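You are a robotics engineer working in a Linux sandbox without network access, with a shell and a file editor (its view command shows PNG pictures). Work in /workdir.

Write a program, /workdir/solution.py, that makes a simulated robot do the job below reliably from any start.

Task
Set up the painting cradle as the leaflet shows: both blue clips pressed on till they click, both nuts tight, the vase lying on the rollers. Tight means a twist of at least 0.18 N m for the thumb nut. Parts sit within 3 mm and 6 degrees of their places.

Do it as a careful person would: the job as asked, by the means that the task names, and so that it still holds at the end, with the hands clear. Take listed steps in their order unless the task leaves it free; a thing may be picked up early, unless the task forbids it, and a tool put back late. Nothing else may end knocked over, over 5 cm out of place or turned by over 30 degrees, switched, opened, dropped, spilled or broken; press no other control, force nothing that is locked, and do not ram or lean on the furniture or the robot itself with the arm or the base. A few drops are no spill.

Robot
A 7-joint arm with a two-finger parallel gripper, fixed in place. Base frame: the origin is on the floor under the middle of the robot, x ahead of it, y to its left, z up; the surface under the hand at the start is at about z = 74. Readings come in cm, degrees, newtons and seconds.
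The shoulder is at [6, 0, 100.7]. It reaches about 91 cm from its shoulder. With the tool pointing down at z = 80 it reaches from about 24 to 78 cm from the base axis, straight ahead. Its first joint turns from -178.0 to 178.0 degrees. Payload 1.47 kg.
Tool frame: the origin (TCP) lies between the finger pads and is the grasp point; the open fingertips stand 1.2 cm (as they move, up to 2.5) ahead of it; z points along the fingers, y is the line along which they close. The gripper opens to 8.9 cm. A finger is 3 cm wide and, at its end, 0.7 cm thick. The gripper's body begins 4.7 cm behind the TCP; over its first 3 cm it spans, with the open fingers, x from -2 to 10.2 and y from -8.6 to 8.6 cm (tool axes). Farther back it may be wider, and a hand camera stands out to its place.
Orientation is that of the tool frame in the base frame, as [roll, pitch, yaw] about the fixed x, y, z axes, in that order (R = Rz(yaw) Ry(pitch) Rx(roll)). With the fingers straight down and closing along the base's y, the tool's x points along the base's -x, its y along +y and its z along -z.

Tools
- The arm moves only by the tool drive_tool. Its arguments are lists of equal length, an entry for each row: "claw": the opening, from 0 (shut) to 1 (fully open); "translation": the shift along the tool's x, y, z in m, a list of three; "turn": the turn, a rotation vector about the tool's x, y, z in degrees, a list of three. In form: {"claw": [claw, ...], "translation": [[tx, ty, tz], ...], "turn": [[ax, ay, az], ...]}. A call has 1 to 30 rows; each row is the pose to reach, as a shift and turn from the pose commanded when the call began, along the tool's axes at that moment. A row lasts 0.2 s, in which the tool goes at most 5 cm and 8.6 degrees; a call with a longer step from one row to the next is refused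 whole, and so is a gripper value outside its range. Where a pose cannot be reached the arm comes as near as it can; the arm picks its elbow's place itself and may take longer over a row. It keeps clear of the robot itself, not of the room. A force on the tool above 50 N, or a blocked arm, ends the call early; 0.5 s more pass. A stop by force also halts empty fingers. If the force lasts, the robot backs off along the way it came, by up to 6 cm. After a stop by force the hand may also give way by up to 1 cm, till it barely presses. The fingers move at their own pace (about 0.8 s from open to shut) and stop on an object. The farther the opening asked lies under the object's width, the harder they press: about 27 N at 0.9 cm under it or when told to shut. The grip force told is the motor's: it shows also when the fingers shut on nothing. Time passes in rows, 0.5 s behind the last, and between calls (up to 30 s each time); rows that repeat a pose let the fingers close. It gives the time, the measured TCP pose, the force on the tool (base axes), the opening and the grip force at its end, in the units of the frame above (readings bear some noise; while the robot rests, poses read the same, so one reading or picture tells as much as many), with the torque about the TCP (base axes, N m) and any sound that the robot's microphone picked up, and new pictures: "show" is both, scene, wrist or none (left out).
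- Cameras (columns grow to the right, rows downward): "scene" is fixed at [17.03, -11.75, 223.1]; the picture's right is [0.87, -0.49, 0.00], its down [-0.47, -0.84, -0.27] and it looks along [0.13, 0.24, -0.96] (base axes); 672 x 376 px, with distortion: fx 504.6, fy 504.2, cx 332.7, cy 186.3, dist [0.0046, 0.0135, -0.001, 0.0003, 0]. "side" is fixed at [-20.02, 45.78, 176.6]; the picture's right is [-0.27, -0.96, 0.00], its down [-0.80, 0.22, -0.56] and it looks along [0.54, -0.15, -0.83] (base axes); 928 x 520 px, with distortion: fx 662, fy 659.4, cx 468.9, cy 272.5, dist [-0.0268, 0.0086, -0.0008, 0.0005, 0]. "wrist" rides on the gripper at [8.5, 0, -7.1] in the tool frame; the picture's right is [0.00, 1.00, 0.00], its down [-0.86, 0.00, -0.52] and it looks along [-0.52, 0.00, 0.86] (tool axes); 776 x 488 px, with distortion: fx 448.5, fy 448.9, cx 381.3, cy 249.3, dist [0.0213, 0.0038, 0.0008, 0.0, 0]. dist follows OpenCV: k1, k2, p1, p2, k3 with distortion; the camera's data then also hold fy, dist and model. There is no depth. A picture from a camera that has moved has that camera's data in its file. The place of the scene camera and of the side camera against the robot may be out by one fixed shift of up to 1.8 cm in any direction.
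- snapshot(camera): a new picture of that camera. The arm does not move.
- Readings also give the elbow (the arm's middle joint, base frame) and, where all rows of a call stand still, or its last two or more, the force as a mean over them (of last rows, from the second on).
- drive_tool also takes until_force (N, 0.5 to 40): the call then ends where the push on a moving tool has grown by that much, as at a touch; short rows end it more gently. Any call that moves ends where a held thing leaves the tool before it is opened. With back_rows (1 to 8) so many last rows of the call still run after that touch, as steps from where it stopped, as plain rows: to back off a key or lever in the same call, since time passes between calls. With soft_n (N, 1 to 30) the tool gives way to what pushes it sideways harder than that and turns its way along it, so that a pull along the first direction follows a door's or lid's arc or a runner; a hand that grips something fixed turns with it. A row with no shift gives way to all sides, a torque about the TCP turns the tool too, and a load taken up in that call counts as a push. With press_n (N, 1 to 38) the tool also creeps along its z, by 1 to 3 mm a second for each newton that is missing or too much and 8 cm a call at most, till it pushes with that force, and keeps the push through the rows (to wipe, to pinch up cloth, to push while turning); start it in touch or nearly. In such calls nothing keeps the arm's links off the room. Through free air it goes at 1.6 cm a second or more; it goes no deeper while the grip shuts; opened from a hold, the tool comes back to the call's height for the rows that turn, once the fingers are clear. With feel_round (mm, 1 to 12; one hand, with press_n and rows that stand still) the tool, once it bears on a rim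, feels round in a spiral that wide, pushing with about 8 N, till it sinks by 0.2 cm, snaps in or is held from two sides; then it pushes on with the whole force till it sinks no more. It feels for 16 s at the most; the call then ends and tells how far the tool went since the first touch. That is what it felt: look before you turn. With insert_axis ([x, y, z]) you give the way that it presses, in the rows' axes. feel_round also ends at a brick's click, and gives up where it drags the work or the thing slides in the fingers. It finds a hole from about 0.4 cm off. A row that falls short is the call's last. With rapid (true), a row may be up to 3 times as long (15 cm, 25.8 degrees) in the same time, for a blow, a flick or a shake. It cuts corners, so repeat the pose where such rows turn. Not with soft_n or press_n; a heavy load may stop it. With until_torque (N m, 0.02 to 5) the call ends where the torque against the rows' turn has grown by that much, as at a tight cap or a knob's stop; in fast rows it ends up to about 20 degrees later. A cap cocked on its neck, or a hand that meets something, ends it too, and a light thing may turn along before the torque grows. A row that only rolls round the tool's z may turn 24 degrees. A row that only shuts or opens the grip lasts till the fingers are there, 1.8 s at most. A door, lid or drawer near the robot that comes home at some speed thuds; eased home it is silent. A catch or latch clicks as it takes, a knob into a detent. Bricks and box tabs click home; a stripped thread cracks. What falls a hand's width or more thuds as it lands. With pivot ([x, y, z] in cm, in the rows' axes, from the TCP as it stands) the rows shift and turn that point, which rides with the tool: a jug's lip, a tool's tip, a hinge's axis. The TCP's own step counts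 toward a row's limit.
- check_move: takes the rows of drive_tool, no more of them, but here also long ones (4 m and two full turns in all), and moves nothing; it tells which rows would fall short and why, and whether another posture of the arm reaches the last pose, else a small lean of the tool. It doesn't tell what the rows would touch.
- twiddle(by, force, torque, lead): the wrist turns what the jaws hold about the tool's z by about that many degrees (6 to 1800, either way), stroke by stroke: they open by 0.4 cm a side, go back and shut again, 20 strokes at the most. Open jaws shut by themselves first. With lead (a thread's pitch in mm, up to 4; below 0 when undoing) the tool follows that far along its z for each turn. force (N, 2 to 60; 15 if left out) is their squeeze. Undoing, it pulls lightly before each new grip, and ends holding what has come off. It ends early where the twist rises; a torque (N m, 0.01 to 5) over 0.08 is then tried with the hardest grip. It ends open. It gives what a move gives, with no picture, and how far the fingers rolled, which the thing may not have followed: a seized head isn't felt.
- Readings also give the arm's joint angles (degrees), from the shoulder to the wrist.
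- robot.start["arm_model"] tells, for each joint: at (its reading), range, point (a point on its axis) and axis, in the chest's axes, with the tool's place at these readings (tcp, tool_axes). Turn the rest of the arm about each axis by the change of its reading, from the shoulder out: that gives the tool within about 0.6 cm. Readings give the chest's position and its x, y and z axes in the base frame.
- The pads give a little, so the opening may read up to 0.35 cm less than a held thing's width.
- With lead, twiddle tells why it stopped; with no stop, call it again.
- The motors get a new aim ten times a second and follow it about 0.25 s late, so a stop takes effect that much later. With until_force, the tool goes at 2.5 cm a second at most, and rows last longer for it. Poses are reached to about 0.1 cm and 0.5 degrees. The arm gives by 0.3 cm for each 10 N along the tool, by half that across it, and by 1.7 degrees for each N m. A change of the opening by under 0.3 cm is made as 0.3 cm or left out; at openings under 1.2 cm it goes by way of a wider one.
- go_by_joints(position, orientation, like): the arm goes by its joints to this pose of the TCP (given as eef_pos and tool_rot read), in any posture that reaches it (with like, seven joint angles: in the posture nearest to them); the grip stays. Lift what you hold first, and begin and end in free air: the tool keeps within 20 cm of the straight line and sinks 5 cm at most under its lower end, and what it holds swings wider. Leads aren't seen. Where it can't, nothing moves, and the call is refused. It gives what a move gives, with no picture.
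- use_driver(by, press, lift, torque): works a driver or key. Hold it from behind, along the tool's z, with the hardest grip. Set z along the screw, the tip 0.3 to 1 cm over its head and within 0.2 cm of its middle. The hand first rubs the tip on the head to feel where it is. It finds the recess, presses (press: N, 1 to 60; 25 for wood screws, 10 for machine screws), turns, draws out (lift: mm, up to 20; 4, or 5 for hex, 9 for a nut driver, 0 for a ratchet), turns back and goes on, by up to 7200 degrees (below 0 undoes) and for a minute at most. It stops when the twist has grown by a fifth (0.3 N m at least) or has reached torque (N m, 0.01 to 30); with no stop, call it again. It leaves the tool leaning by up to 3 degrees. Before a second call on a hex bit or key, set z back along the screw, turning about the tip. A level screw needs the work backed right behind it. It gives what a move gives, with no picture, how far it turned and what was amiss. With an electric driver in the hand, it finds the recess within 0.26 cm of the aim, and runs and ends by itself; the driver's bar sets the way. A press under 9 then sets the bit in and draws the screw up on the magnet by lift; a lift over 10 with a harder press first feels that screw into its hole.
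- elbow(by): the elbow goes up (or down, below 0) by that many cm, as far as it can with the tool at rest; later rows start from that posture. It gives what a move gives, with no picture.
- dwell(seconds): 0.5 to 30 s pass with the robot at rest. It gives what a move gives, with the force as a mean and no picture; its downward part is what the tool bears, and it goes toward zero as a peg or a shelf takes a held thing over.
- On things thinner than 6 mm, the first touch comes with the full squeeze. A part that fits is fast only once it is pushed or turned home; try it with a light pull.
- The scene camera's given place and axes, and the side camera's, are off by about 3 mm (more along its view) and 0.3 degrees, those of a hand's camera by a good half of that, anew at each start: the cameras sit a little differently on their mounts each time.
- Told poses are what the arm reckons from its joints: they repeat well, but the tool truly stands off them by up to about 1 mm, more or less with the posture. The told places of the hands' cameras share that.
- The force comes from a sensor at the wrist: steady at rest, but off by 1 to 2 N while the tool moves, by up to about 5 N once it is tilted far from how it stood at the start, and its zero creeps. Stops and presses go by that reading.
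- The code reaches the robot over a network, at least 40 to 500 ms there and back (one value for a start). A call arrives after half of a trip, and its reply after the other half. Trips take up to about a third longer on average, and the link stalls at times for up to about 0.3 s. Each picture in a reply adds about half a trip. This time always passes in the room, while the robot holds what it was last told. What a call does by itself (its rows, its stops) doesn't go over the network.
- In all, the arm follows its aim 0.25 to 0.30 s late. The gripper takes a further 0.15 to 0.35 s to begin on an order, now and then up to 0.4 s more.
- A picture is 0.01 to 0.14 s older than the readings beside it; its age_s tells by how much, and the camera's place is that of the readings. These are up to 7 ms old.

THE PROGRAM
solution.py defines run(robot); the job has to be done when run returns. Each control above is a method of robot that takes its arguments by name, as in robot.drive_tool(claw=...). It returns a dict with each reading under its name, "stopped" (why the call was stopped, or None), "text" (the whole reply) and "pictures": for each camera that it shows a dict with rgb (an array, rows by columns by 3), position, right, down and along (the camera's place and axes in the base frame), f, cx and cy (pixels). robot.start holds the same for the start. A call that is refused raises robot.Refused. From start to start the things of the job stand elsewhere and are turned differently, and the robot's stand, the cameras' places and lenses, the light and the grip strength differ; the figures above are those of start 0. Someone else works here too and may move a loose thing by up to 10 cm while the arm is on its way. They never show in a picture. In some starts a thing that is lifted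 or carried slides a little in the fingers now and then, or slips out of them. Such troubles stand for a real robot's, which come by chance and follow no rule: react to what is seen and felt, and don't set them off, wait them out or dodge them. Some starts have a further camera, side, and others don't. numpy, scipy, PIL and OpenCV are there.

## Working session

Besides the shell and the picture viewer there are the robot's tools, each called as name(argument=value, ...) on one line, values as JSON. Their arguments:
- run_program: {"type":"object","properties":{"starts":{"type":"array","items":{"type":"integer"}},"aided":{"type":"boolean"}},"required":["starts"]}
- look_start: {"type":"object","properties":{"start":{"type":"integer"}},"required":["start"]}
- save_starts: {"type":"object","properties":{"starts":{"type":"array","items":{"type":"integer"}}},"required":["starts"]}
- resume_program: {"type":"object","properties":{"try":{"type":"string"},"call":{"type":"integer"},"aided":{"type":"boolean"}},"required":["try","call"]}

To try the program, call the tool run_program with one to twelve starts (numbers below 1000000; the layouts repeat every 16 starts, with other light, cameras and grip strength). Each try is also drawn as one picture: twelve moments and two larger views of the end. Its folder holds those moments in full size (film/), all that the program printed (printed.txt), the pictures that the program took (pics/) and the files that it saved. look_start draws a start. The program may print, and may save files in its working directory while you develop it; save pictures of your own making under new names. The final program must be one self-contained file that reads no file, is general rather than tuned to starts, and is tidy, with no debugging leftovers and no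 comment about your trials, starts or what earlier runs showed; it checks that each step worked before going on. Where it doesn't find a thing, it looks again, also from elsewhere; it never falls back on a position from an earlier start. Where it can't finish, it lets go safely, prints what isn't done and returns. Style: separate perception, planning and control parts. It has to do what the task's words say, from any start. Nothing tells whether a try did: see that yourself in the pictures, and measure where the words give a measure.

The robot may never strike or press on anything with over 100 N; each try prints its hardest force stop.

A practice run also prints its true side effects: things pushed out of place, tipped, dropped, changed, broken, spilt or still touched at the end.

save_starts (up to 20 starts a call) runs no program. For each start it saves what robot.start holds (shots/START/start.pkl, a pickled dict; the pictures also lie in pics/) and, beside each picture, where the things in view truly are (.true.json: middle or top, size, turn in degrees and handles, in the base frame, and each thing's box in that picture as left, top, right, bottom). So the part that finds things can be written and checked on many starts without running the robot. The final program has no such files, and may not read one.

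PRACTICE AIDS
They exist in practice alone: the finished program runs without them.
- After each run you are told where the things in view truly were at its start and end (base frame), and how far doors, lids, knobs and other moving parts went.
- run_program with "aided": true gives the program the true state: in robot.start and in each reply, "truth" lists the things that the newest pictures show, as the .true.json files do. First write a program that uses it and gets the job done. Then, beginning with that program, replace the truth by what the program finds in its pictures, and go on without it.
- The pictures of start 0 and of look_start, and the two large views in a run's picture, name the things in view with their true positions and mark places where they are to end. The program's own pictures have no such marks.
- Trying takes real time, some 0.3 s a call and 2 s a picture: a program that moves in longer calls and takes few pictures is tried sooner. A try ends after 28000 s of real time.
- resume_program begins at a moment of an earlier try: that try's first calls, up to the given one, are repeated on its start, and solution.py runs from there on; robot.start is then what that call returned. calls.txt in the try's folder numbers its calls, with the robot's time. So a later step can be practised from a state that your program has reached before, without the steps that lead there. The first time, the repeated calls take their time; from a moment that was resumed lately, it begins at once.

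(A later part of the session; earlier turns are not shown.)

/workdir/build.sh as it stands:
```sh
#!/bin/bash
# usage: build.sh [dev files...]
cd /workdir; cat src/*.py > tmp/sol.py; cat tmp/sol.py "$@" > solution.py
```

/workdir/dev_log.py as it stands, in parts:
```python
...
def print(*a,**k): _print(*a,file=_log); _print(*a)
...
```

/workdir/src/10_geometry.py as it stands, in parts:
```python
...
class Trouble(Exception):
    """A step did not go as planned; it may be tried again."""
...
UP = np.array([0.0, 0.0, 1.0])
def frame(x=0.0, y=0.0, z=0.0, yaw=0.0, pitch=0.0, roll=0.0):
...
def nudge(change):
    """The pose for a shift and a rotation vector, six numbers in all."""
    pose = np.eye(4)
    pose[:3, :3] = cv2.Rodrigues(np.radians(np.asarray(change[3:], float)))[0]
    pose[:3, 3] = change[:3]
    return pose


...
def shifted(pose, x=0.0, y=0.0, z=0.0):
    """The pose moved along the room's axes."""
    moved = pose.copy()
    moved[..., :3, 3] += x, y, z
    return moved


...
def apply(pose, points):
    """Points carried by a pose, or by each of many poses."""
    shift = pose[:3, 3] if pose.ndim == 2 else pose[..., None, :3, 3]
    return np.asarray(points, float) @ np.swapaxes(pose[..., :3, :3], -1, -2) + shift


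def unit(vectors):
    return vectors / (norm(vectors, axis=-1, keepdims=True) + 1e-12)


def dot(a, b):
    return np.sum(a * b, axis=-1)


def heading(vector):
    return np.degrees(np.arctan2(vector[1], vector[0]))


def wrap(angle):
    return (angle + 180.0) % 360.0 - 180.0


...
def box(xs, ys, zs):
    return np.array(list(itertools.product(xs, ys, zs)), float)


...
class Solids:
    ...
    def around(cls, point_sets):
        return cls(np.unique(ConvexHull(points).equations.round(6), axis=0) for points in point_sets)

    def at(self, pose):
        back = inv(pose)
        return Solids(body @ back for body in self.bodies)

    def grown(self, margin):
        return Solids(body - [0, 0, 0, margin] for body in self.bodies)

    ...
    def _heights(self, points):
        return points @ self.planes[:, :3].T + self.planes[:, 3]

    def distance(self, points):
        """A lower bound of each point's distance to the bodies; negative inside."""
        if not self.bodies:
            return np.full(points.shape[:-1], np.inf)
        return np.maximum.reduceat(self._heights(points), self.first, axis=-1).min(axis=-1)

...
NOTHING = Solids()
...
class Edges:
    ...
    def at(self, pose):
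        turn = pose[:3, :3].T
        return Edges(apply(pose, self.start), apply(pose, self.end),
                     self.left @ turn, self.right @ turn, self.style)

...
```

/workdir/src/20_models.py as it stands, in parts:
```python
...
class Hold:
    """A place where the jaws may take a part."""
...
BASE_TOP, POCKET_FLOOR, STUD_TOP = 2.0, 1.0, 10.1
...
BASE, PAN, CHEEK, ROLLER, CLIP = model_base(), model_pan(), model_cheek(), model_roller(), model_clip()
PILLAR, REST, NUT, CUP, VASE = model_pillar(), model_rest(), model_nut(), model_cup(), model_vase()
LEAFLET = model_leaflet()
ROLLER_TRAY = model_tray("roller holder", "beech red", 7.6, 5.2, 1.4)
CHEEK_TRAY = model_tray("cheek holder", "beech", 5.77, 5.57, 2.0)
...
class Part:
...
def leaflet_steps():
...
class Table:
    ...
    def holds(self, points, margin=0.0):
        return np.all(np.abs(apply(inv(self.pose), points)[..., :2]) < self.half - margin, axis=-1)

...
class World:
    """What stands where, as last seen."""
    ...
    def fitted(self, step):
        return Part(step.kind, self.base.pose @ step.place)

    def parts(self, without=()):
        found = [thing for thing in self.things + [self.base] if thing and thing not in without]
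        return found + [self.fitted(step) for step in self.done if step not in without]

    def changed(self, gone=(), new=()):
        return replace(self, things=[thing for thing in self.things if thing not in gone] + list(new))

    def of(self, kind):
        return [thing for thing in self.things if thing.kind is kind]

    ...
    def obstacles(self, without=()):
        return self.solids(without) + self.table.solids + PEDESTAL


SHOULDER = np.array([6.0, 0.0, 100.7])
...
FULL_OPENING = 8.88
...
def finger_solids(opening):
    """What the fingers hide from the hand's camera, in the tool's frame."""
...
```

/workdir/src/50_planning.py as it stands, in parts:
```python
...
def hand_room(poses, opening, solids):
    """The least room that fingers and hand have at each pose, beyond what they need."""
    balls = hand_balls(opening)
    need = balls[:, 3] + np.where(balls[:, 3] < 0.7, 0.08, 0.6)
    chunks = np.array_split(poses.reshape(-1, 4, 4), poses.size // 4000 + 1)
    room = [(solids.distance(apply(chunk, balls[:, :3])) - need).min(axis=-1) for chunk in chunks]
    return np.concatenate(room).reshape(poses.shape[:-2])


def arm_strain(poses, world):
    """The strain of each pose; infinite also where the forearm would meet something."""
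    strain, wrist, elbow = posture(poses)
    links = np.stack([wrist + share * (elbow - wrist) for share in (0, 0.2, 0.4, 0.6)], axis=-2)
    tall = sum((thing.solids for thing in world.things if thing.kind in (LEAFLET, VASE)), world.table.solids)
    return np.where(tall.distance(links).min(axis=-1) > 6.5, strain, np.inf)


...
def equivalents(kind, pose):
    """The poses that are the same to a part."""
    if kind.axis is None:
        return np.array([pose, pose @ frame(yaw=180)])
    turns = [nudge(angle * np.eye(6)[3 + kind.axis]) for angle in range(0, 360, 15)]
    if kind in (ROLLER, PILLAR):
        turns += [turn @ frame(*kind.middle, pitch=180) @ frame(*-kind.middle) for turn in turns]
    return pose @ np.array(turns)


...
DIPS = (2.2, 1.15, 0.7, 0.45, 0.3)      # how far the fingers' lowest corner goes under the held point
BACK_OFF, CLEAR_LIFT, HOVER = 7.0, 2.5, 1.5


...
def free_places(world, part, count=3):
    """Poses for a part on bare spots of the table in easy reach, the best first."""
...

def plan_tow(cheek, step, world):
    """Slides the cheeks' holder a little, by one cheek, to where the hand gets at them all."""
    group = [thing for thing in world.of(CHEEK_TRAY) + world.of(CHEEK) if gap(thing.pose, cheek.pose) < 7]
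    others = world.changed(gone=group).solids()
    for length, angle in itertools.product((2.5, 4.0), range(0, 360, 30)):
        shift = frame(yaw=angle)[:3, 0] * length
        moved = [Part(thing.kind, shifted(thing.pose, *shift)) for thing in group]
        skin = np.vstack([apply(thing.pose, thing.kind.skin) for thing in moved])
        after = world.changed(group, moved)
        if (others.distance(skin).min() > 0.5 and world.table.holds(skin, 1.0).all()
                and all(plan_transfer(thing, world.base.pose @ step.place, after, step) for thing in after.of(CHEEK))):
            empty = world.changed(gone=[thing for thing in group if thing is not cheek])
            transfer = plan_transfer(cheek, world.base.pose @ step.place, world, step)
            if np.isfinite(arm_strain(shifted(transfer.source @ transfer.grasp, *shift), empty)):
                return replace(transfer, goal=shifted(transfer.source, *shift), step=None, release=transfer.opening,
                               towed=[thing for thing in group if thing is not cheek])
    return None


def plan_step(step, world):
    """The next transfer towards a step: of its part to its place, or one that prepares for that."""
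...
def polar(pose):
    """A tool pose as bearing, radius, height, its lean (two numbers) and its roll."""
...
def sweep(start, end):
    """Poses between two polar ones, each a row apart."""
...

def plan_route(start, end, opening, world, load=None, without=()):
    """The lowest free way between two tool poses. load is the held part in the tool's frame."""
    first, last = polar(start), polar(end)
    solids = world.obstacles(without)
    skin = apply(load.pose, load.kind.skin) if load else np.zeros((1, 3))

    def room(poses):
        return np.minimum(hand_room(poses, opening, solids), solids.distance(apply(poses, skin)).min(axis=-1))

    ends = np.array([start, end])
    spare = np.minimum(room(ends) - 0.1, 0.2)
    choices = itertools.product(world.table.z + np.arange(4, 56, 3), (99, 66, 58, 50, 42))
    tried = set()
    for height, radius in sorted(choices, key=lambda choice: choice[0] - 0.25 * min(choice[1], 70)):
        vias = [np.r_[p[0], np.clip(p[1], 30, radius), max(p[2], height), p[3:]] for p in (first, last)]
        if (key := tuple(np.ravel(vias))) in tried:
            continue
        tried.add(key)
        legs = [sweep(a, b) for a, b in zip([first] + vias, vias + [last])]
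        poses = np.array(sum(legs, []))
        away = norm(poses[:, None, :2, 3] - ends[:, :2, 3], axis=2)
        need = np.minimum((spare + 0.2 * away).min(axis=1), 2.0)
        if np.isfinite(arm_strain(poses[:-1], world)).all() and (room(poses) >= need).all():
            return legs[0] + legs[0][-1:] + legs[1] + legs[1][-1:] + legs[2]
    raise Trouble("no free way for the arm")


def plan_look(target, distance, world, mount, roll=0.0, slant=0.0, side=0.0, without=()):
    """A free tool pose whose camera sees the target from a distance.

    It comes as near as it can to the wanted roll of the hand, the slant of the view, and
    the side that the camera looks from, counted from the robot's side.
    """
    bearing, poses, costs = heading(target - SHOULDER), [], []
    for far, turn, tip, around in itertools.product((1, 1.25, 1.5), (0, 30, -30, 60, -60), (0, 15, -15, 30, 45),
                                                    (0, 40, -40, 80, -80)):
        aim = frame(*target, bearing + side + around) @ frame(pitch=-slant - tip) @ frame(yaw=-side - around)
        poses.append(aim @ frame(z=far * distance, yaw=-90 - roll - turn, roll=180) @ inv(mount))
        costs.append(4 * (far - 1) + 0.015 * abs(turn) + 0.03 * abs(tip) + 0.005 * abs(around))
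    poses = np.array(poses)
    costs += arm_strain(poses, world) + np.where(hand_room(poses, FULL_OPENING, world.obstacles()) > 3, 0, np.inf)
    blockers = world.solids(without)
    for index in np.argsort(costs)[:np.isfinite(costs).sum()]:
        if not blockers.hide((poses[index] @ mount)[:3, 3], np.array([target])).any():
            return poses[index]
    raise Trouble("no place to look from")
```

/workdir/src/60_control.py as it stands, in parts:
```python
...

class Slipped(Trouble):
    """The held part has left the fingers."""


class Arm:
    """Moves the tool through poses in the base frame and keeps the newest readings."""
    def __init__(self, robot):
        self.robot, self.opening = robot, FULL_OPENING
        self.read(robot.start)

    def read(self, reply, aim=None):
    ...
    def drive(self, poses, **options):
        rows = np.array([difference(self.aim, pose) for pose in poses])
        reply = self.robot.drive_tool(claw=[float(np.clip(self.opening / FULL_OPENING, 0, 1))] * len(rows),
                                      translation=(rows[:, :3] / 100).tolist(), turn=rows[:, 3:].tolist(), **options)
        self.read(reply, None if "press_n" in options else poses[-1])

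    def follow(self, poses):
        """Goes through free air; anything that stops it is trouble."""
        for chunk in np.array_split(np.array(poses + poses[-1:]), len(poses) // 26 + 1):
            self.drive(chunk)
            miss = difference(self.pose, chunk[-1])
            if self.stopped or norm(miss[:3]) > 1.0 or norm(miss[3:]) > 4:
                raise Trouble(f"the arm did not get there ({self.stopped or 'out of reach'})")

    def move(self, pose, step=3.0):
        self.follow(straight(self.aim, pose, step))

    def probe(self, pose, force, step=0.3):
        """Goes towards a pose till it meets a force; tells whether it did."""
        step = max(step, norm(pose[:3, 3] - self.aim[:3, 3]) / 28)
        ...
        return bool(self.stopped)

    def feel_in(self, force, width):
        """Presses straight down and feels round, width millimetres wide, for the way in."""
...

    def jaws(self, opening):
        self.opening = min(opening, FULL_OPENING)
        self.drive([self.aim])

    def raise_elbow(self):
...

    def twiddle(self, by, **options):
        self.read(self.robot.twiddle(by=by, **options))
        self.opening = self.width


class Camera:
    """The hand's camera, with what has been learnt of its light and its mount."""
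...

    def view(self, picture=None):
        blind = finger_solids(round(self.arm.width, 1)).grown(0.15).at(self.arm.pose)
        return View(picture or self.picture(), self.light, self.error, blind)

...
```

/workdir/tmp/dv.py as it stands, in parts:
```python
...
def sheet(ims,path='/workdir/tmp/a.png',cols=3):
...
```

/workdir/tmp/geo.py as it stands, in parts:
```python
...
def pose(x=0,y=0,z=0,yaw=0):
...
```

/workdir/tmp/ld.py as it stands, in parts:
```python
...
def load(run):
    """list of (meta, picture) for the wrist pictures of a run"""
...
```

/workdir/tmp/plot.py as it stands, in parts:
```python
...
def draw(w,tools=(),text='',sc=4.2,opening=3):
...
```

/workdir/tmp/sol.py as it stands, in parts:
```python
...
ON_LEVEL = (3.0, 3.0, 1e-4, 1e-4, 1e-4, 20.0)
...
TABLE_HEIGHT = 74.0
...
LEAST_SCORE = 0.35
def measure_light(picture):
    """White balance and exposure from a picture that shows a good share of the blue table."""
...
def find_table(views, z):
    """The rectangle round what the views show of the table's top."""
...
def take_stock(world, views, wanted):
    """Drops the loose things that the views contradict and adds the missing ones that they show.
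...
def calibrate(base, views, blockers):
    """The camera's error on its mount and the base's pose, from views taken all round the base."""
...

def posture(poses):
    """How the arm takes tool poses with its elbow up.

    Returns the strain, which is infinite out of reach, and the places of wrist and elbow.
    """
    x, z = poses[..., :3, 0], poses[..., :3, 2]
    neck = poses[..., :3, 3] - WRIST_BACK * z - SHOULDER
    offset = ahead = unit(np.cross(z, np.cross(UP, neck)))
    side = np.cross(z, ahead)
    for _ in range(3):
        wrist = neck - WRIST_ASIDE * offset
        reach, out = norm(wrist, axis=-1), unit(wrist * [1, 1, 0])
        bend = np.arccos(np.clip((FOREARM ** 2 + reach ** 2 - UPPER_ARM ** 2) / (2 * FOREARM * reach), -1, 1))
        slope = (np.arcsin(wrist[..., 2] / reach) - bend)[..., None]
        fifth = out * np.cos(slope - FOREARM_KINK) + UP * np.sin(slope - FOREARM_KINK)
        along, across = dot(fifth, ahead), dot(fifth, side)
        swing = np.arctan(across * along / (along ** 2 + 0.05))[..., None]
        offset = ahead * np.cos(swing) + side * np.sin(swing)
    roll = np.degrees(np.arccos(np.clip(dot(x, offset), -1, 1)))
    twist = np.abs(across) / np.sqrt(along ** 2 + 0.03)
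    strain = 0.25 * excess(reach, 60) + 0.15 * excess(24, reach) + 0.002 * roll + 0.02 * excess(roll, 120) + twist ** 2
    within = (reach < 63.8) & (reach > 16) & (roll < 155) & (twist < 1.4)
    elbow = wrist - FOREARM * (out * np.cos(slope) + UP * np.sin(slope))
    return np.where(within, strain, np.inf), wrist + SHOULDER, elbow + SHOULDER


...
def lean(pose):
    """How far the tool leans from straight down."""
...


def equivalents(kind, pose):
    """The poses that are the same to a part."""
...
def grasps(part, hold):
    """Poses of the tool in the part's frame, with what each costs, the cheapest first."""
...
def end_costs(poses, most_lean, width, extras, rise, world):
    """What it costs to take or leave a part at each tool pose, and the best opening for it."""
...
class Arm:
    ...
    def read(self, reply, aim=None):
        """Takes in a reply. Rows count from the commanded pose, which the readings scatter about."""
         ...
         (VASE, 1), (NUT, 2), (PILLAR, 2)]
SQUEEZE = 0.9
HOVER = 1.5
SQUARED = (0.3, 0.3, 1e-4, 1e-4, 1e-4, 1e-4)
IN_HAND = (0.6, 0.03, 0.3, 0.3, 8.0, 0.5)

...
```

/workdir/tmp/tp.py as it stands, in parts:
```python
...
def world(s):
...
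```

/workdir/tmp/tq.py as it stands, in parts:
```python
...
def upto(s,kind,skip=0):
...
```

```bash
cd /workdir && python - <<'E'
def rep(a,b):
    global s
    assert s.count(a)==1,(a,s.count(a)); s=s.replace(a,b)
p='src/10_geometry.py'; s=open(p).read()
rep('''        return cls(np.unique(ConvexHull(points).equations.round(6), axis=0) for points in point_sets)
''','''        """The hulls of sets of points. Planes that touch a tall one aslant make its distances truer."""
        slants = unit(box((-1, 0, 1), (-1, 0, 1), (1,)))
        bodies = []
        for points in point_sets:
            planes = ConvexHull(points).equations
            if np.ptp(points[:, 2]) > 1.4:
                planes = np.r_[planes, np.c_[slants, -(points @ slants.T).max(axis=0)]]
            bodies.append(np.unique(planes.round(6), axis=0))
        return cls(bodies)
''')
rep('''        return np.maximum.reduceat(self._heights(points), self.first, axis=-1).min(axis=-1)''',
'''        flat = np.c_[points.reshape(-1, 3), np.ones(points.size // 3)].T.astype(np.float32)
        least = np.min([(body.astype(np.float32) @ flat).max(axis=0) for body in self.bodies], axis=0)
        return least.reshape(points.shape[:-1])''')
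open(p,'w').write(s)
p='src/50_planning.py'; s=open(p).read()
a=s.index('def plan_route'); b=s.index('def plan_look')
s=s[:a]+'''def plan_route(start, end, opening, world, load=None, roll=None):
    """A low, free way between two tool poses: up, across and down.

    load is the held part in the tool's frame, and roll tells roughly how far the wrist is wound up.
    """
    first, last = polar(start), polar(end)
    if roll is not None:
        first[5] = roll + wrap(first[5] - roll)
    solids, ends = world.obstacles(), np.array([start, end])
    skin = apply(load.pose, load.kind.skin) if load else np.zeros((1, 3))

    def room(poses):
        return np.minimum(hand_room(poses, opening, solids), solids.distance(apply(poses, skin)).min(axis=-1))

    spare = np.minimum(room(ends) - 0.3, 0.1)
    cramped = not np.isfinite(arm_strain(start, world))

    @lru_cache(maxsize=None)
    def leg(a, b):
        poses = np.array(sweep(np.array(a), np.array(b)))
        away = norm(poses[:, None, :2, 3] - ends[:, :2, 3], axis=2)
        reached = np.isfinite(arm_strain(poses, world))
        if not reached[reached.argmax() if cramped else 0:].all() and not (cramped and a == tuple(first)):
            return None
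        return list(poses) if (room(poses) >= np.minimum((spare + 0.12 * away).min(axis=1), 2.0)).all() else None

    def over(end, height, radius, square):
        """The via above one end, with the leg between the two."""
        for aside in (0, 3, -3, 7, -7):
            via = (end[0] + aside, np.clip(end[1], 30, radius), max(end[2], height), end[3] * (not square), *end[4:])
            if way := leg(tuple(end), via) if end is first else leg(via, tuple(end)):
                return via, way
        return None

    lowest = min(apply(ends, np.r_[skin, [[0, 0, 2.5]]])[..., 2].min(axis=1) - ends[:, 2, 3])
    floor = world.table.z - lowest + (LOADED_HEIGHT if load else EMPTY_HEIGHT)
    choices = itertools.product(floor + np.arange(0, 44, 3), (99, 66, 58, 50, 42), (False, True))
    for choice in sorted(choices, key=lambda c: c[0] - 0.25 * min(c[1], 70) + 2 * c[2]):
        if (up := over(first, *choice)) and (down := over(last, *choice)) and (across := leg(up[0], down[0])):
            return up[1] + up[1][-1:] + across + across[-1:] + down[1]
    raise Trouble("no free way for the arm")


'''+s[b:]
rep('BACK_OFF, CLEAR_LIFT, HOVER = 7.0, 2.5, 1.5','BACK_OFF, CLEAR_LIFT, HOVER = 7.0, 2.5, 1.5\nLOADED_HEIGHT, EMPTY_HEIGHT = 8.0, 14.0     # over the table, clear of what may stand there unseen')
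rep('''    chunks = np.array_split(poses.reshape(-1, 4, 4), poses.size // 4000 + 1)
    room = [(solids.distance(apply(chunk, balls[:, :3])) - need).min(axis=-1) for chunk in chunks]
    return np.concatenate(room).reshape(poses.shape[:-2])''','''    return (solids.distance(apply(poses, balls[:, :3])) - need).min(axis=-1)''')
open(p,'w').write(s)
E
./build.sh dev_log.py; export OMP_NUM_THREADS=1 OPENBLAS_NUM_THREADS=1; python tmp/tp.py
```

```text
0 5s/1 clip r77 t25/25 x0 c2.0 ; vase r72 t65/25 x1 c1.9 
1 5s/1 clip r79 t25/25 x0 c2.8 ; nut r73 t20/20 x0 c1.6 STAGE; vase r66 t65/25 x1 c1.8 
2 5s/1 cheek r78 t25/25 x0 c2.0 ; clip r78 t30/30 x0 c3.4 ; clip r86 t45/45 x1 c2.6 STAGE; vase r48 t72/18 x1 c2.0 
3 11s/7 cheek r85 t35/35 x4 c4.7 TOW[-4.  0.  0.]; cheek r81 t30/30 x0 c2.9 ; cheek r84 t45/45 x1 c5.0 ; vase r69 t72/18 x1 c2.2 
4 5s/1 pillar r76 t25/25 x-0 c1.7 ; rest r26 t25/25 x4 c2.2 ; nut r31 t5/5 x0 c2.0 STAGE; vase r34 t57/33 x1 c2.9 
5 5s/1 vase r78 t72/18 x-1 c1.8 
6 5s/1 clip r80 t40/40 x-0 c2.7 STAGE; vase r44 t72/18 x-1 c1.9 
8 5s/1 clip r80 t30/30 x-0 c3.2 ; vase r71 t65/25 x-1 c1.8 
9 5s/1 roller r69 t15/0 x0 c2.9 ; nut r77 t25/25 x-0 c1.7 STAGE; vase r73 t65/25 x-1 c1.7 
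10 4s/1 vase r56 t65/25 x-1 c1.8 
11 5s/1 cheek r79 t25/25 x0 c1.8 ; cheek r81 t30/30 x-0 c2.2 ; pillar r79 t30/30 x0 c1.2 ; vase r80 t65/25 x-1 c1.8 
13 4s/1 clip r81 t30/30 x-0 c2.8 ; vase r43 t72/18 x1 c2.1 
14 5s/1 pan r82 t30/30 x-3 c3.8 ; roller r81 t30/30 x0 c3.4 ; pillar r81 t25/25 x-0 c1.8 ; vase r65 t65/25 x1 c1.8 
15 5s/1 cheek r77 t25/25 x-0 c1.5 ; cheek r79 t30/30 x-0 c2.1 ; clip r73 t25/25 x0 c2.1 ; rest pillar NONE; vase r65 t65/25 x1 c1.9 
```

```bash
cd /workdir && cat > tmp/t9.py <<'E'
from tq import *
from plot import draw
w,st=upto(15,PILLAR,1); p=w.of(PILLAR)[0]; T,c=grasps(p,PILLAR.holds[0])
print([(o.kind.name,apply(inv(w.table.pose),o.middle).round(1)) for o in w.things],apply(inv(w.table.pose),SHOULDER))
ims=[]
for name,w2 in (('all',w.changed([p])),('novase',w.changed([p]+w.of(VASE))),('nothing',w.changed([t for t in w.things if t.kind is not LEAFLET]))):
    P=(equivalents(PILLAR,p.pose)@T[:,None]).reshape(-1,4,4); P=P[lean(P)<75]
    a=np.isfinite(posture(P)[0]); b=np.isfinite(arm_strain(P,w2)); r=hand_room(P,2.2,w2.obstacles()); e=end_costs(P,75,2.2,(2.6,1.4,.8),2.5,w2)[0]
    print(name,a.sum(),b.sum(),(b&(r>0)).sum(),np.isfinite(e).sum(),sorted(set(lean(P[np.isfinite(e)]).round())),e.min(), sorted(set(lean(P[b&(r>0)]).round())))
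    ims.append(draw(w2,[P[np.argmax(np.where(b,r,-99))]],name,opening=2.2))
sheet(ims)
E
python tmp/t9.py
```

```text
[('rest pillar', array([27.4, 17.7,  2.9])), ('hand rest', array([ -7.6, -26.4,   0.6])), ('brush cup', array([32.5, -2.5,  2.4])), ('vase', array([22.8,  0.8,  6. ])), ('thumb nut', array([4.6, 3.9, 0.9])), ('thumb nut', array([24.6, -9.6,  0.9])), ('roller holder', array([-25.7,  -7.5,   0.7])), ('cheek holder', array([-32.8,   9.3,   1. ])), ('leaflet', array([ 0.1, 17.1, 13.3]))] [  1.414 -60.811  26.7  ]
all 322 288 0 0 [] inf []
novase 322 304 0 0 [] inf []
nothing 322 304 0 0 [] inf []
```

View /workdir/tmp/a.png

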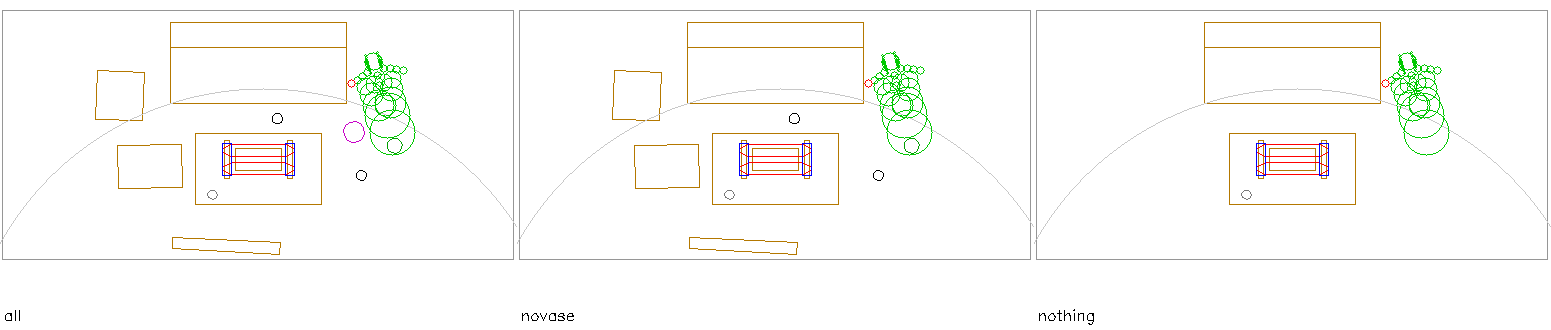

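```bash
cd /workdir && cat > tmp/t9.py <<'E'
from tq import *
w,st=upto(15,PILLAR,1); p=w.of(PILLAR)[0]
for z in (4.3,5.0):
  T,c=grasps(p,Hold((0,0,z),2.2))
  w2=w.changed([p]); E=np.array([p.pose@frame(yaw=a) for a in range(0,360,5)])
  P=(E@T[:,None]).reshape(-1,4,4); P=P[lean(P)<75]
  s,wr,el=posture(P); reach=norm(wr-SHOULDER,axis=1)
  r=np.min([hand_room(P@frame(z=-b),3.0,w2.obstacles()) for b in (0,2.5,5,7)],axis=0)
  for lim in (63,63.8,64.3,64.7):
    ok=(reach<lim)&(dot(P[:,:3,0],UP)>0); i=np.argmax(np.where(ok,r,-9)); print(z,lim,r[i].round(2),lean(P[i]).round(),polar(P[i]).round(),s[i].round(1))
E
python tmp/t9.py
```

```text
4.3 63 1.26 65.0 [ 26.  82.  80.  45.  47. -44.] inf
4.3 63.8 1.98 65.0 [ 26.  82.  80.  49.  43. -49.] inf
4.3 64.3 1.98 65.0 [ 26.  82.  80.  49.  43. -49.] inf
4.3 64.7 1.98 65.0 [ 26.  82.  80.  49.  43. -49.] inf
5.0 63 1.26 65.0 [ 26.  82.  81.  45.  47. -44.] inf
5.0 63.8 1.98 65.0 [ 26.  82.  81.  49.  43. -49.] inf
5.0 64.3 1.98 65.0 [ 26.  82.  81.  49.  43. -49.] inf
5.0 64.7 1.98 65.0 [ 26.  82.  81.  49.  43. -49.] inf
```

```bash
cd /workdir && cat > tmp/t9.py <<'E'
from tq import *
import inspect,sol
w,st=upto(15,PILLAR,1); p=w.of(PILLAR)[0]
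src=inspect.getsource(posture).replace("return np.where(within, strain, np.inf),","return twist,along,across,roll,"); exec(src.replace('def posture','def post2'))
T,c=grasps(p,Hold((0,0,4.3),2.2))
w2=w.changed([p]); E=np.array([p.pose@frame(yaw=a) for a in range(0,360,5)])
P=(E@T[:,None]).reshape(-1,4,4); P=P[lean(P)<75]
tw,al,ac,ro,wr,el=post2(P); reach=norm(wr-SHOULDER,axis=1)
r=np.min([hand_room(P@frame(z=-b),3.0,w2.obstacles()) for b in (0,2.5,5,7)],axis=0)
for lim in (63.8,64.4):
  for t in (1.4,1.8,2.2,3):
    ok=(reach<lim)&(ro<155)&(tw<t); i=np.argmax(np.where(ok,r,-9)); print(lim,t,r[i].round(2),lean(P[i]).round(),polar(P[i]).round(),'al',al[i].round(2),'ac',ac[i].round(2))
E
python tmp/t9.py
```

```text
63.8 1.4 0.74 50.0 [ 26.  82.  81.  35.  36. -44.] al 0.45 ac 0.51
63.8 1.8 0.74 50.0 [ 26.  82.  81.  35.  36. -44.] al 0.45 ac 0.51
63.8 2.2 1.0 57.0 [ 26.  82.  80.  40.  41. -44.] al 0.29 ac 0.62
63.8 3 1.98 65.0 [ 26.  82.  80.  49.  43. -49.] al 0.24 ac 0.75
64.4 1.4 1.67 57.0 [ 26.  82.  80.  43.  37. -49.] al 0.45 ac 0.62
64.4 1.8 1.67 57.0 [ 26.  82.  80.  43.  37. -49.] al 0.45 ac 0.62
64.4 2.2 1.67 57.0 [ 26.  82.  80.  43.  37. -49.] al 0.45 ac 0.62
64.4 3 1.98 65.0 [ 26.  82.  80.  49.  43. -49.] al 0.24 ac 0.75
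```

```bash
cd /workdir && sed -i 's/for angle in range(0, 360, 15)\]/for angle in range(0, 360, 6)]/' src/50_planning.py && ./build.sh dev_log.py; export OMP_NUM_THREADS=1 OPENBLAS_NUM_THREADS=1; python tmp/tp.py 15 9 4 14 1; sed -n 1,200p runs/016_start8/log.txt | grep -i "heard\|left the\|slip" | cut -c1-400; grep -h "twidd" runs/01[56]_start8/log.txt runs/01[56]_start8/printed.txt | cut -c1-300 | head
```

```text
15 5s/1 cheek r77 t25/25 x-0 c1.5 ; cheek r79 t30/30 x-0 c2.1 ; clip r73 t25/25 x0 c2.1 ; pillar r83 t45/45 x-1 c4.3 ; vase r65 t65/25 x1 c1.9 
9 7s/1 roller r69 t6/0 x0 c2.5 ; nut r77 t25/25 x-0 c1.7 STAGE; vase r73 t65/25 x1 c1.7 
4 7s/1 pillar r76 t30/30 x-0 c1.6 ; rest r26 t25/25 x4 c2.2 ; nut r31 t5/5 x0 c2.0 STAGE; vase r34 t57/33 x1 c2.9 
14 7s/1 pan r82 t30/30 x-3 c3.8 ; roller r81 t30/30 x0 c3.4 ; pillar r81 t25/25 x-0 c1.8 ; vase r65 t65/25 x-1 c1.8 
1 7s/1 clip r79 t25/25 x0 c2.8 ; nut r73 t20/20 x0 c1.6 STAGE; vase r66 t65/25 x1 c1.8 sed: can't read runs/016_start8/log.txt: No such file or directory
grep: runs/01[56]_start8/log.txt: No such file or directory
```

```bash
cd /workdir && ls runs/015_start8 runs/016_start8; cut -c1-420 runs/016_start8/printed.txt | head -20; cut -c1-420 runs/015_start8/printed.txt | head -12; grep -h "heard" runs/014_start8/log.txt | cut -c1-330; cat dev_x.py | head -40
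```

```text
runs/015_start8:
calls.txt
film
film.png
printed.txt
solution.py

runs/016_start8:
calls.txt
film
film.png
printed.txt
solution.py
0.25 940.0 6 None None -85.5
0.25 132.0 3 the twist at the wrist rose to the torque asked for None -3.6
28.0 [0.1, 0.09, -0.05]
[(-3.8, 0.16), (-4.1, 0.13), (-4.5, 0.17), (-4.7, 0.15), (-5.1, 0.23), (-5.4, 0.22), (-6.1, 0.26), (-6.4, 0.26)]
0.35 62.0 3 the twist at the wrist rose to the torque asked for None -13.5
0.5 120.0 2 None None -73.3
0.8 120.0 2 None None -72.8
1.2 120.0 2 None None -72.2
{'stopped': None, 'time_s': 581.9, 'eef_pos': [26.73, 38.03, 85.74], 'tool_rot': [179.7, 0.6, -85.5], 'contact_force': [0.5, 0.5, 0.1], 'mean force': [0.4, 0.44, 0.05], 'ft_torque': [-0.07, 0.09, 0.01], 'gripper_width': 3.82, 'gripper_force': 0.0, 'fingers rolled': 940.0, 'strokes': 6}
{'stopped': 'the twist at the wrist rose to the torque asked for', 'time_s': 606.6, 'eef_pos': [26.77, 38.01, 85.73], 'tool_rot': [-179.8, 0.9, -3.6], 'contact_force': [0.4, 0.2, 0.1], 'mean force': [0.81, 0.35, 0.02], 'ft_torque': [-0.04, 0.06, 0.0], 'gripper_width': 3.82, 'gripper_force': 0.0, 'fingers rolled': 132.0, 'strokes': 3}
time_s: 606.6
eef_pos: [26.77, 38.01, 85.73]
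tool_rot: [-179.8, 0.9, -3.6]
contact_force: [0.4, 0.2, 0.1]
mean force: [0.81, 0.35, 0.02]
ft_torque: [-0.04, 0.06, 0.0]
gripper_width: 3.82
gripper_force: 0.0
joint angles: [31.3, 2.8, 29.7, 133.7, -0.7, 44.1, 65.2]
elbow: [9.8, 5.3, 129.7]
  #130 drive 14 {'until_force': 35} t282 p[35.32,41.7,83.08] r[-179.8,-15.1,45.0] F[-7.0,-8.6,21.3] w1.95 g22.6 J[-85,-15,141,132,17,22,-1] heard: snap
  #147 drive 18 {'until_force': 35} t317 p[45.82,31.02,82.85] r[179.7,-30.3,45.0] F[-4.4,-5.8,15.9] w1.95 g22.5 J[9,12,23,144,-24,-6,10] heard: snap
def run(robot):
    def tw(t,by=1080):
        r=robot.twiddle(by=by,lead=1.0,torque=t); print(t,r['fingers rolled'],r['strokes'],r['stopped'],r.get('heard'),r['tool_rot'][2]); return r
    tw(.25); tw(.25)
    r=robot.drive_tool(claw=[0.1],translation=[[0,0,0]],turn=[[0,0,0]]); print(r['gripper_force'],r['ft_torque'])
    out=[]
    for i in range(8):
        r=robot.drive_tool(claw=[0.1],translation=[[0,0,0]],turn=[[0,0,.4]]); out.append((r['tool_rot'][2],r['ft_torque'][2]))
    print(out)
    for t in (.35,.5,.8,1.2): tw(t,120)
```

```bash
cd /workdir && python - <<'E'
def rep(a,b):
    global s
    assert s.count(a)==1,(a,s.count(a)); s=s.replace(a,b)
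p='src/50_planning.py'; s=open(p).read()
rep('''def plan_tow(''','''def plan_setting_down(transfer, pose, world):
    """Turns a transfer whose part is held at this pose into one to a bare spot."""
    part = Part(transfer.part.kind, pose)
    for place in free_places(world, part, 6):
        goals = equivalents(part.kind, place)
        ends = goals @ transfer.grasp
        costs, releases = end_costs(ends, 75.0, transfer.width, (1.4, 0.6), CLEAR_LIFT, world)
        best = np.argmin(costs + 3 * np.abs(ends[:, 2, 1]))
        if np.isfinite(costs[best]):
            return replace(transfer, goal=goals[best], release=releases[best], step=None)
    raise Trouble(f"no bare spot for the {part.kind.name}")


def plan_tow(''')
open(p,'w').write(s)

p='src/60_control.py'; s=open(p).read()
rep('''        self.robot, self.opening = robot, FULL_OPENING
''','''        self.robot, self.opening = robot, FULL_OPENING
        self.grip = None        # the width of what the fingers hold
''')
rep('''        self.read(reply, None if "press_n" in options else poses[-1])
''','''        self.read(reply, None if "press_n" in options else poses[-1])
        if self.grip and self.width < self.grip - 0.55:
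            self.grip = None
            raise Slipped("the part has left the fingers")
''')
rep('''    def jaws(self, opening):
        self.opening = min(opening, FULL_OPENING)
        self.drive([self.aim])
''','''    def open(self, opening):
        self.opening, self.grip = min(opening, FULL_OPENING), None
        self.drive([self.aim])

    def close_on(self, width):
        self.open(width - SQUEEZE)
        if abs(self.width - width) > 0.45:
            raise Trouble("the fingers did not close on the part")
        self.grip = width
''')
rep('''        self.read(self.robot.twiddle(by=by, **options))
        self.opening = self.width
''','''        """Turns what is between the fingers; tells how far they rolled."""
        reply = self.robot.twiddle(by=by, **options)
        self.read(reply)
        self.opening, self.grip = self.width, None
        return abs(reply["fingers rolled"])
''')
rep('''class Slipped(''','''SQUEEZE = 0.9


class Slipped(''')
rep('''    def view(self, picture=None):
        blind = finger_solids(round(self.arm.width, 1)).grown(0.15).at(self.arm.pose)
''','''    def view(self, picture=None, hidden=NOTHING):
        blind = (finger_solids(round(self.arm.width, 1)) + hidden).grown(0.15).at(self.arm.pose)
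''')
open(p,'w').write(s)
E
cat > src/70_job.py <<'E'


# ======================================================================
# The job
# ======================================================================

OVERVIEW = (38.0, 125.0, 0.0, 45.0, 0.0)
TABLE_SPOTS = [(-42, -10), (-42, 12), (-20, 12), (-20, -12), (0, -12), (20, -12), (20, 12), (42, 12), (42, -10)]
STOCK = [(CHEEK_TRAY, 1), (CHEEK, 2), (ROLLER_TRAY, 1), (ROLLER, 2), (REST, 1), (CUP, 1), (PAN, 1), (CLIP, 2),
         (VASE, 1), (NUT, 2), (PILLAR, 2)]
SQUARED = (0.3, 0.3, 1e-4, 1e-4, 1e-4, 1e-4)
IN_HAND = (0.6, 0.03, 0.3, 0.3, 8.0, 0.5)
TRIES = 8


class Job:
    def __init__(self, robot):
        self.arm = Arm(robot)
        self.camera = Camera(self.arm)
        self.steps = leaflet_steps()
        self.world = None
        self.held = None        # the part between the fingers, in the tool's frame
        self.transfer = None    # what is being done with it
        self.lost = None        # where a part that is missing was last known to be

    # ---- getting about

    def go(self, pose):
        arm = self.arm
        opening = arm.grip or max(arm.width, arm.opening)
        arm.follow(plan_route(arm.aim, pose, opening, self.world, self.held, arm.joints[6]))
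        arm.raise_elbow()

    def look_at(self, target, distance, **wishes):
        if not self.held:
            self.arm.opening = FULL_OPENING
        self.go(plan_look(target, distance, self.world, self.camera.mount, **wishes))
        return self.camera.view(hidden=self.held.solids if self.held else NOTHING)

    # ---- finding things

    def overview(self):
        """Finds the table, the leaflet and the base from high above, near the robot."""
        arm, camera = self.arm, self.camera
        arm.move(shifted(arm.pose, z=max(118 - arm.pose[2, 3], 0.1)))
        start = polar(arm.aim)
        start[5] = arm.joints[6] + wrap(start[5] - arm.joints[6])
        arm.follow(sweep(start, np.r_[start[0], OVERVIEW]))
        arm.raise_elbow()
        picture = camera.picture()
        camera.light = measure_light(picture)
        views = [camera.view(picture)]
        middle = find_table(views, TABLE_HEIGHT).pose[:3, 3]
        arm.follow(sweep(polar(arm.aim), np.r_[heading(middle - SHOULDER), OVERVIEW]))
        views.append(camera.view())
        self.world = world = World(find_table(views, TABLE_HEIGHT))
        world.things += find(LEAFLET, 1, views, world)
        world.base, = find(BASE, 1, views, world)
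        return views

    def scan(self, distance, **wishes):
        return [self.look_at(apply(self.world.table.pose, [x, y, 0]), distance, without=self.world.parts(), **wishes)
                for x, y in TABLE_SPOTS]

    def survey(self):
        views = self.overview()
        world, camera = self.world, self.camera
        round_base = [self.look_at(apply(world.base.pose, [0, 0, BASE_TOP]), 30, roll=roll, slant=slant,
                                   side=180 - roll, without=world.parts())
                      for roll, slant in ((120, 25), (45, 25), (-45, 25), (-120, 25), (0, 0))]
        camera.error, world.base = calibrate(world.base, round_base, world.solids(without=[world.base]))
        for view in views:
            view.pose = view.told @ nudge(camera.error)
        views += self.scan(44)
        world.table = find_table(views, world.base.pose[2, 3])
        world.things = [refit(leaflet, views + round_base, NOTHING) for leaflet in world.things]
        take_stock(world, views, STOCK)

    def search(self, kind):
        """Looks for the parts of a kind: round the spot where one went missing, then all over the table."""
        world = self.world
        wanted = [(each, count - sum(step.kind is each for step in world.done)) for each, count in STOCK]
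        if len(world.of(kind)) >= dict(wanted)[kind] and self.lost is None:
            return
        views = []
        if self.lost is not None:
            spot, self.lost = np.r_[self.lost[:2], world.table.z], None
            views = [self.look_at(spot, 36, slant=20, side=side, without=world.parts()) for side in (60, -60)]
            if kind not in take_stock(world, views, wanted):
                return
        if kind in take_stock(world, views + self.scan(36, slant=20), wanted) and not world.of(kind):
            raise Trouble(f"the {kind.name} is nowhere to be seen")

    # ---- taking a part

    def sight(self, part, slack):
        """Where a fresh picture shows a part that should rest near a pose."""
        others = self.world.solids(without=[self.transfer.part] + self.world.of(ROLLER_TRAY))
        return refit(part, [self.camera.view()], others, slack, level_spread(part))

    def take(self, transfer):
        arm, world, part, kind = self.arm, self.world, transfer.part, transfer.part.kind
        arm.opening = transfer.opening
        self.go(transfer.source @ transfer.grasp @ frame(z=-BACK_OFF))
        hover = arm.aim
        try:
            seen = self.sight(Part(kind, transfer.source), 0.6)
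            if seen.score < LEAST_SCORE:
                raise Trouble(f"the {kind.name} is not where it was")
            grasp = seen.pose @ transfer.grasp
            arm.move(grasp @ frame(z=-BACK_OFF + 1))
            if arm.probe(grasp, 8):
                raise Trouble(f"the fingers met something on the way to the {kind.name}")
            if kind is not VASE:
                again = self.sight(seen, 0.4)
                if again.score < 0.6 * seen.score or norm(again.middle - seen.middle) > 0.4:
                    raise Trouble(f"the {kind.name} has moved")
            arm.close_on(transfer.width)
        except Trouble:
            world.things.remove(part)
            self.lost = part.middle
            arm.open(transfer.opening)
            arm.move(hover, 1.5)
            raise
        world.things.remove(part)
        view = self.camera.view()
        tool = self.camera.tool(view)
        gripped = Part(kind, tool @ inv(transfer.grasp))
        gripped = Part(kind, shifted(gripped.pose, z=seen.middle[2] - gripped.middle[2]))
        if kind is not VASE:
            gripped = refit(gripped, [view], world.solids(without=world.of(ROLLER_TRAY)), 0.3, SQUARED)
        self.held = Part(kind, inv(tool) @ gripped.pose)
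        self.sighting = self.sight_held(view)

    def sight_held(self, view):
        """The held part's pose in the tool's frame, from one view alone."""
        tool, kind = self.camera.tool(view), self.held.kind
        part = refit(Part(kind, tool @ self.held.pose), [view], NOTHING, 0.4, IN_HAND, tool @ frame(z=1.0))
        return Part(kind, inv(tool) @ part.pose, part.score)

    # ---- putting it down

    def let_go(self):
        arm = self.arm
        arm.open(self.transfer.release)
        self.held = None
        arm.move(arm.aim @ frame(z=-BACK_OFF), 1.5)

    def tow(self, transfer):
        arm, world = self.arm, self.world
        shift = transfer.goal[:3, 3] - transfer.source[:3, 3]
        arm.probe(shifted(arm.aim, *shift), 12)
        shift = (arm.pose @ self.held.pose - transfer.source)[:2, 3]
        world.things = world.changed(transfer.towed, [Part(thing.kind, shifted(thing.pose, *shift), thing.score)
                                                      for thing in transfer.towed + [transfer.part]]).things
        self.let_go()

    def set_down(self, transfer):
        arm = self.arm
        tool = transfer.goal @ inv(self.held.pose)
        self.go(shifted(tool, z=CLEAR_LIFT))
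        arm.probe(shifted(tool, z=-0.6), 5, 0.2)
        self.world.things.append(Part(self.held.kind, transfer.goal, transfer.part.score))
        self.let_go()

    def put(self, transfer):
        arm, world, step, kind = self.arm, self.world, transfer.step, transfer.part.kind
        place = inv(world.base.pose) @ transfer.goal
        self.go(shifted(transfer.goal @ inv(self.held.pose), z=step.travel + HOVER))
        for attempt in range(3):
            view = self.camera.view()
            self.sight_held(view)
            blockers = world.solids(without=[world.base]) + self.held.solids.at(arm.pose).grown(0.1)
            world.base = refit(world.base, [view], blockers, 0.5)
            seat = world.base.pose @ place @ inv(self.held.pose)
            arm.move(shifted(seat, z=step.travel + 0.5))
            if self.insert(step, seat):
                break
            arm.move(shifted(seat, z=step.travel + HOVER), 1.0)
        else:
            raise Trouble(f"the {kind.name} does not go into its place")
        if kind is CLIP:
            self.click(seat)
        elif kind is NUT:
            self.tighten(seat)
        world.done.append(step)
        self.let_go()
        self.check(step)

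    def insert(self, step, seat):
        """Lowers the held part into its guides; tells whether it went as deep as it should."""
        arm = self.arm
        allowed = {NUT: 0.8, CLIP: 0.75, VASE: 0.6}.get(step.kind, 0.25)
        arm.probe(shifted(seat, z=-0.6), 8 if step.kind is not VASE else 4)
        if arm.pose[2, 3] - seat[2, 3] > allowed and step.kind is not VASE:
            arm.feel_in(18 if step.kind not in (NUT, CLIP) else 9, 3)
        return arm.pose[2, 3] - seat[2, 3] <= allowed

    def click(self, seat):
        self.arm.probe(shifted(seat, z=-1.2), 35, 0.1)
        if "snap" not in self.arm.text:
            print("the clip did not click")

    def tighten(self, seat):
        arm, rolled = self.arm, 0.0
        for _ in range(6):
            rolled += arm.twiddle(1080, lead=1.0, torque=0.3 if rolled < 2900 else 0.22)
            if arm.stopped:
                return
        print("the nut did not come tight")

    def check(self, step):
        world = self.world
        meant = world.fitted(step)
        seen = refit(meant, [self.camera.view()], world.solids(without=[step]), 0.5, level_spread(meant))

    # ---- the steps

    def carry_out(self, transfer):
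        self.transfer = transfer
        self.take(transfer)
        if transfer.towed:
            return self.tow(transfer)
        self.arm.move(shifted(self.arm.aim, z=CLEAR_LIFT), 0.8)
        if transfer.step:
            self.put(transfer)
        else:
            self.set_down(transfer)

    def recover(self):
        """Gets the hand empty after a trouble."""
        arm = self.arm
        if self.held and arm.grip:
            self.transfer = plan_setting_down(self.transfer, arm.pose @ self.held.pose, self.world)
            self.set_down(self.transfer)
        elif self.held:
            self.lost, self.held = (arm.pose @ self.held.pose)[:3, 3], None
            arm.move(shifted(arm.aim, z=5))

    def do(self, step):
        """Works at a step, and at whatever it needs first, till its part is in place."""
        for _ in range(TRIES):
            try:
                self.recover()
                self.search(step.kind)
                self.carry_out(plan_step(step, self.world))
            except Trouble as trouble:
                print(f"{step.kind.name}: {trouble}")
            if step in self.world.done:
                return
        raise Trouble(f"the {step.kind.name} could not be fitted")


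def level_spread(part):
    """How a part that rests on a level may shift and turn in a fit."""
    upright_round = part.kind.axis == 2 and abs(part.pose[2, 2]) > 0.9
    return ON_LEVEL[:5] + (0.01 if upright_round else ON_LEVEL[5],)


def run(robot):
    job = Job(robot)
    job.survey()
    for step in job.steps:
        job.do(step)
    job.arm.move(shifted(job.arm.aim, z=10))
E
cat > dev_log.py <<'E'


# ---- development only ----
import pickle, time as _time, traceback
np.set_printoptions(precision=2,suppress=True,linewidth=200)
_log=open('log.txt','w',buffering=1); _print=print
def print(*a,**k): _print('!!',*a,file=_log); _print(f'@{R.n}',*a)
def log(*a): _print(*a,file=_log)
TRUE={'vase':'half painted vase'}
class Logged:
    def __init__(s, robot):
        s._r=robot; s.start=robot.start; s.Refused=robot.Refused; s.n=0; s.meta=[]; s.last=robot.start; s.truth=robot.start.get('truth') or []; s.label=''; s.seen=[]
    def __getattr__(s,name):
        f=getattr(s._r,name)
        def call(**kw):
            s.n+=1
            try: r=f(**kw)
            except Exception as e:
                log(f'  #{s.n} {name} REFUSED {e}'); raise
            if 'eef_pos' in r:
                s.last=r
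                keys=('time_s','eef_pos','tool_rot','contact_force','ft_torque','gripper_width','gripper_force','joint angles','elbow','chest')
                extra=' | '.join(l for l in r['text'].split('\n') if l and not l.startswith(keys+('joints allow','mean force')))
                o={k:(np.round(v,2).tolist() if not isinstance(v,str) else v) for k,v in kw.items() if k not in('claw','translation','turn','like','position','orientation')}
                log(f"  #{s.n} {name[:5]} {len(kw.get('claw',[]))} {o or ''} t{r['time_s']:.0f} p{r['eef_pos']} r{r['tool_rot']} F{r['contact_force']} w{r['gripper_width']} g{r['gripper_force']} J{[round(j) for j in r['joint angles']]} {extra}".replace(', ',','))
            elif name!='snapshot': log(f'  #{s.n} {name}',{k:v for k,v in r.items() if k not in('pictures','truth')})
            if r.get('pictures'):
                s.truth=r.get('truth') or []
                held=J.held if J else None; mine=None
                if held and s.truth:
                    est=Part(held.kind,J.arm.pose@held.pose); ts=[t for t in s.truth if t['name']==TRUE.get(held.kind.name,held.kind.name)]
                    if ts:
                        mine=min(ts,key=lambda t:norm(est.middle-t['centre'])); e=(mine['centre']-est.middle)@J.arm.pose[:3,:3]
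                        log(f"    @{s.n} INHAND {held.kind.name} off{e} tilt{mine['tilt']} {'SLID' if norm(e)>.25 else ''}")
                for t in s.truth:
                    if t is not mine and not any(n==t['name'] and norm(np.subtract(c,t['centre']))<.6 for n,c in s.seen):
                        if QUIET[0] is False or sum(n==t['name'] for n,c in s.seen)>=(2 if t['name'].split()[-1] in('cheek','roller','clip','pillar','nut') else 1):
                            b=apply(inv(J.world.base.pose),t['centre']) if J and J.world and J.world.base else np.full(3,99.)
                            if abs(b[0])>15 or abs(b[1])>8.5: log(f"    @{s.n} NEWPLACE {t['name']} {t['centre']} yaw{t['yaw']} tilt{t['tilt']}")
                        s.seen.append((t['name'],t['centre']))
                s.meta.append(dict(n=s.n,label=s.label,pos=s.last['eef_pos'],rot=s.last['tool_rot'],width=s.last['gripper_width'],truth=r.get('truth'),held=held and (held.kind.name,held.pose),
                    world=J and J.world and J.world.base and (J.world.table.pose,J.world.table.half,J.world.base.pose,[(p.kind.name,p.pose,p.score) for p in J.world.things],[J.steps.index(x) for x in J.world.done])))
                pickle.dump(s.meta,open('meta.pkl','wb'))
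            return r
        return call
R=None; J=None
def versus(part):
    ts=[t for t in R.truth if t['name']==TRUE.get(part.kind.name,part.kind.name)]
    if not ts: return ''
    t=min(ts,key=lambda t:norm(part.middle-t['centre'])); yaw=wrap(2*(heading(part.pose[:3,0])-t['yaw']+90*(part.kind in(CHEEK,CLIP))))/2
    return f"err{part.middle-t['centre']} {yaw*(part.kind.axis!=2):.1f} tilt{t['tilt']}"
_refit=refit; QUIET=[True]
def refit(part,views,blockers,*a,**k):
    r=_refit(part,views,blockers,*a,**k)
    if not QUIET[0]:
        d=np.r_[r.middle-part.middle,Rotation.from_matrix(r.pose[:3,:3]@part.pose[:3,:3].T).as_rotvec(degrees=True)]
        log(f'    @{R.n} {traceback.extract_stack()[-2].name} {part.kind.name} s{r.score:.2f} d{d} {versus(r)}')
    return r
_find=find
def find(kind,*a,**k):
    q=QUIET[0]; QUIET[0]=True; r=_find(kind,*a,**k); QUIET[0]=q
    log(f'    @{R.n} find {kind.name}',[(p.middle.round(1).tolist(),round(float(p.score),2)) for p in r]); return r
def _wrap(name):
    f=getattr(Job,name)
    def g(s,*a,**k):
        global J; J=s
        if name!='search' and name!='recover': log(f'> {name} @{R.n}',*[x.kind.name if hasattr(x,'kind') else x.name if isinstance(x,Kind) else f'{x.part.kind.name} cost{x.cost:.1f} lean{lean(x.source@x.grasp):.0f}/{lean(x.goal@x.grasp):.0f} open{x.opening:.1f}/{x.release:.1f}' if isinstance(x,Transfer) else '' for x in a])
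        if name=='take': QUIET[0]=False; pickle.dump((s.camera.light.cast,s.camera.light.level,s.camera.error,s.camera.mount),open('cam.pkl','wb'))
        try: r=f(s,*a,**k)
        except Trouble as e: log(f'! {name} @{R.n} {type(e).__name__}: {e}'); raise
        if name in('insert','click','tighten'): log(f'    @{R.n} {name} SHORT {(s.arm.pose-a[-1])[:3,3]} {r}')
        return r
    setattr(Job,name,g)
for _n in ('survey','take','put','set_down','tow','search','recover','insert','tighten','click'):
    if hasattr(Job,_n): _wrap(_n)
_run=run
def run(robot):
    global R; R=Logged(robot); t=_time.process_time()
    try: _run(R)
    except Exception: log(traceback.format_exc()); _print(traceback.format_exc()[-300:])
    log('cpu',_time.process_time()-t)
E
./build.sh dev_log.py; python -c "import solution"; rm -f log.txt
```

```text
(no output)
```

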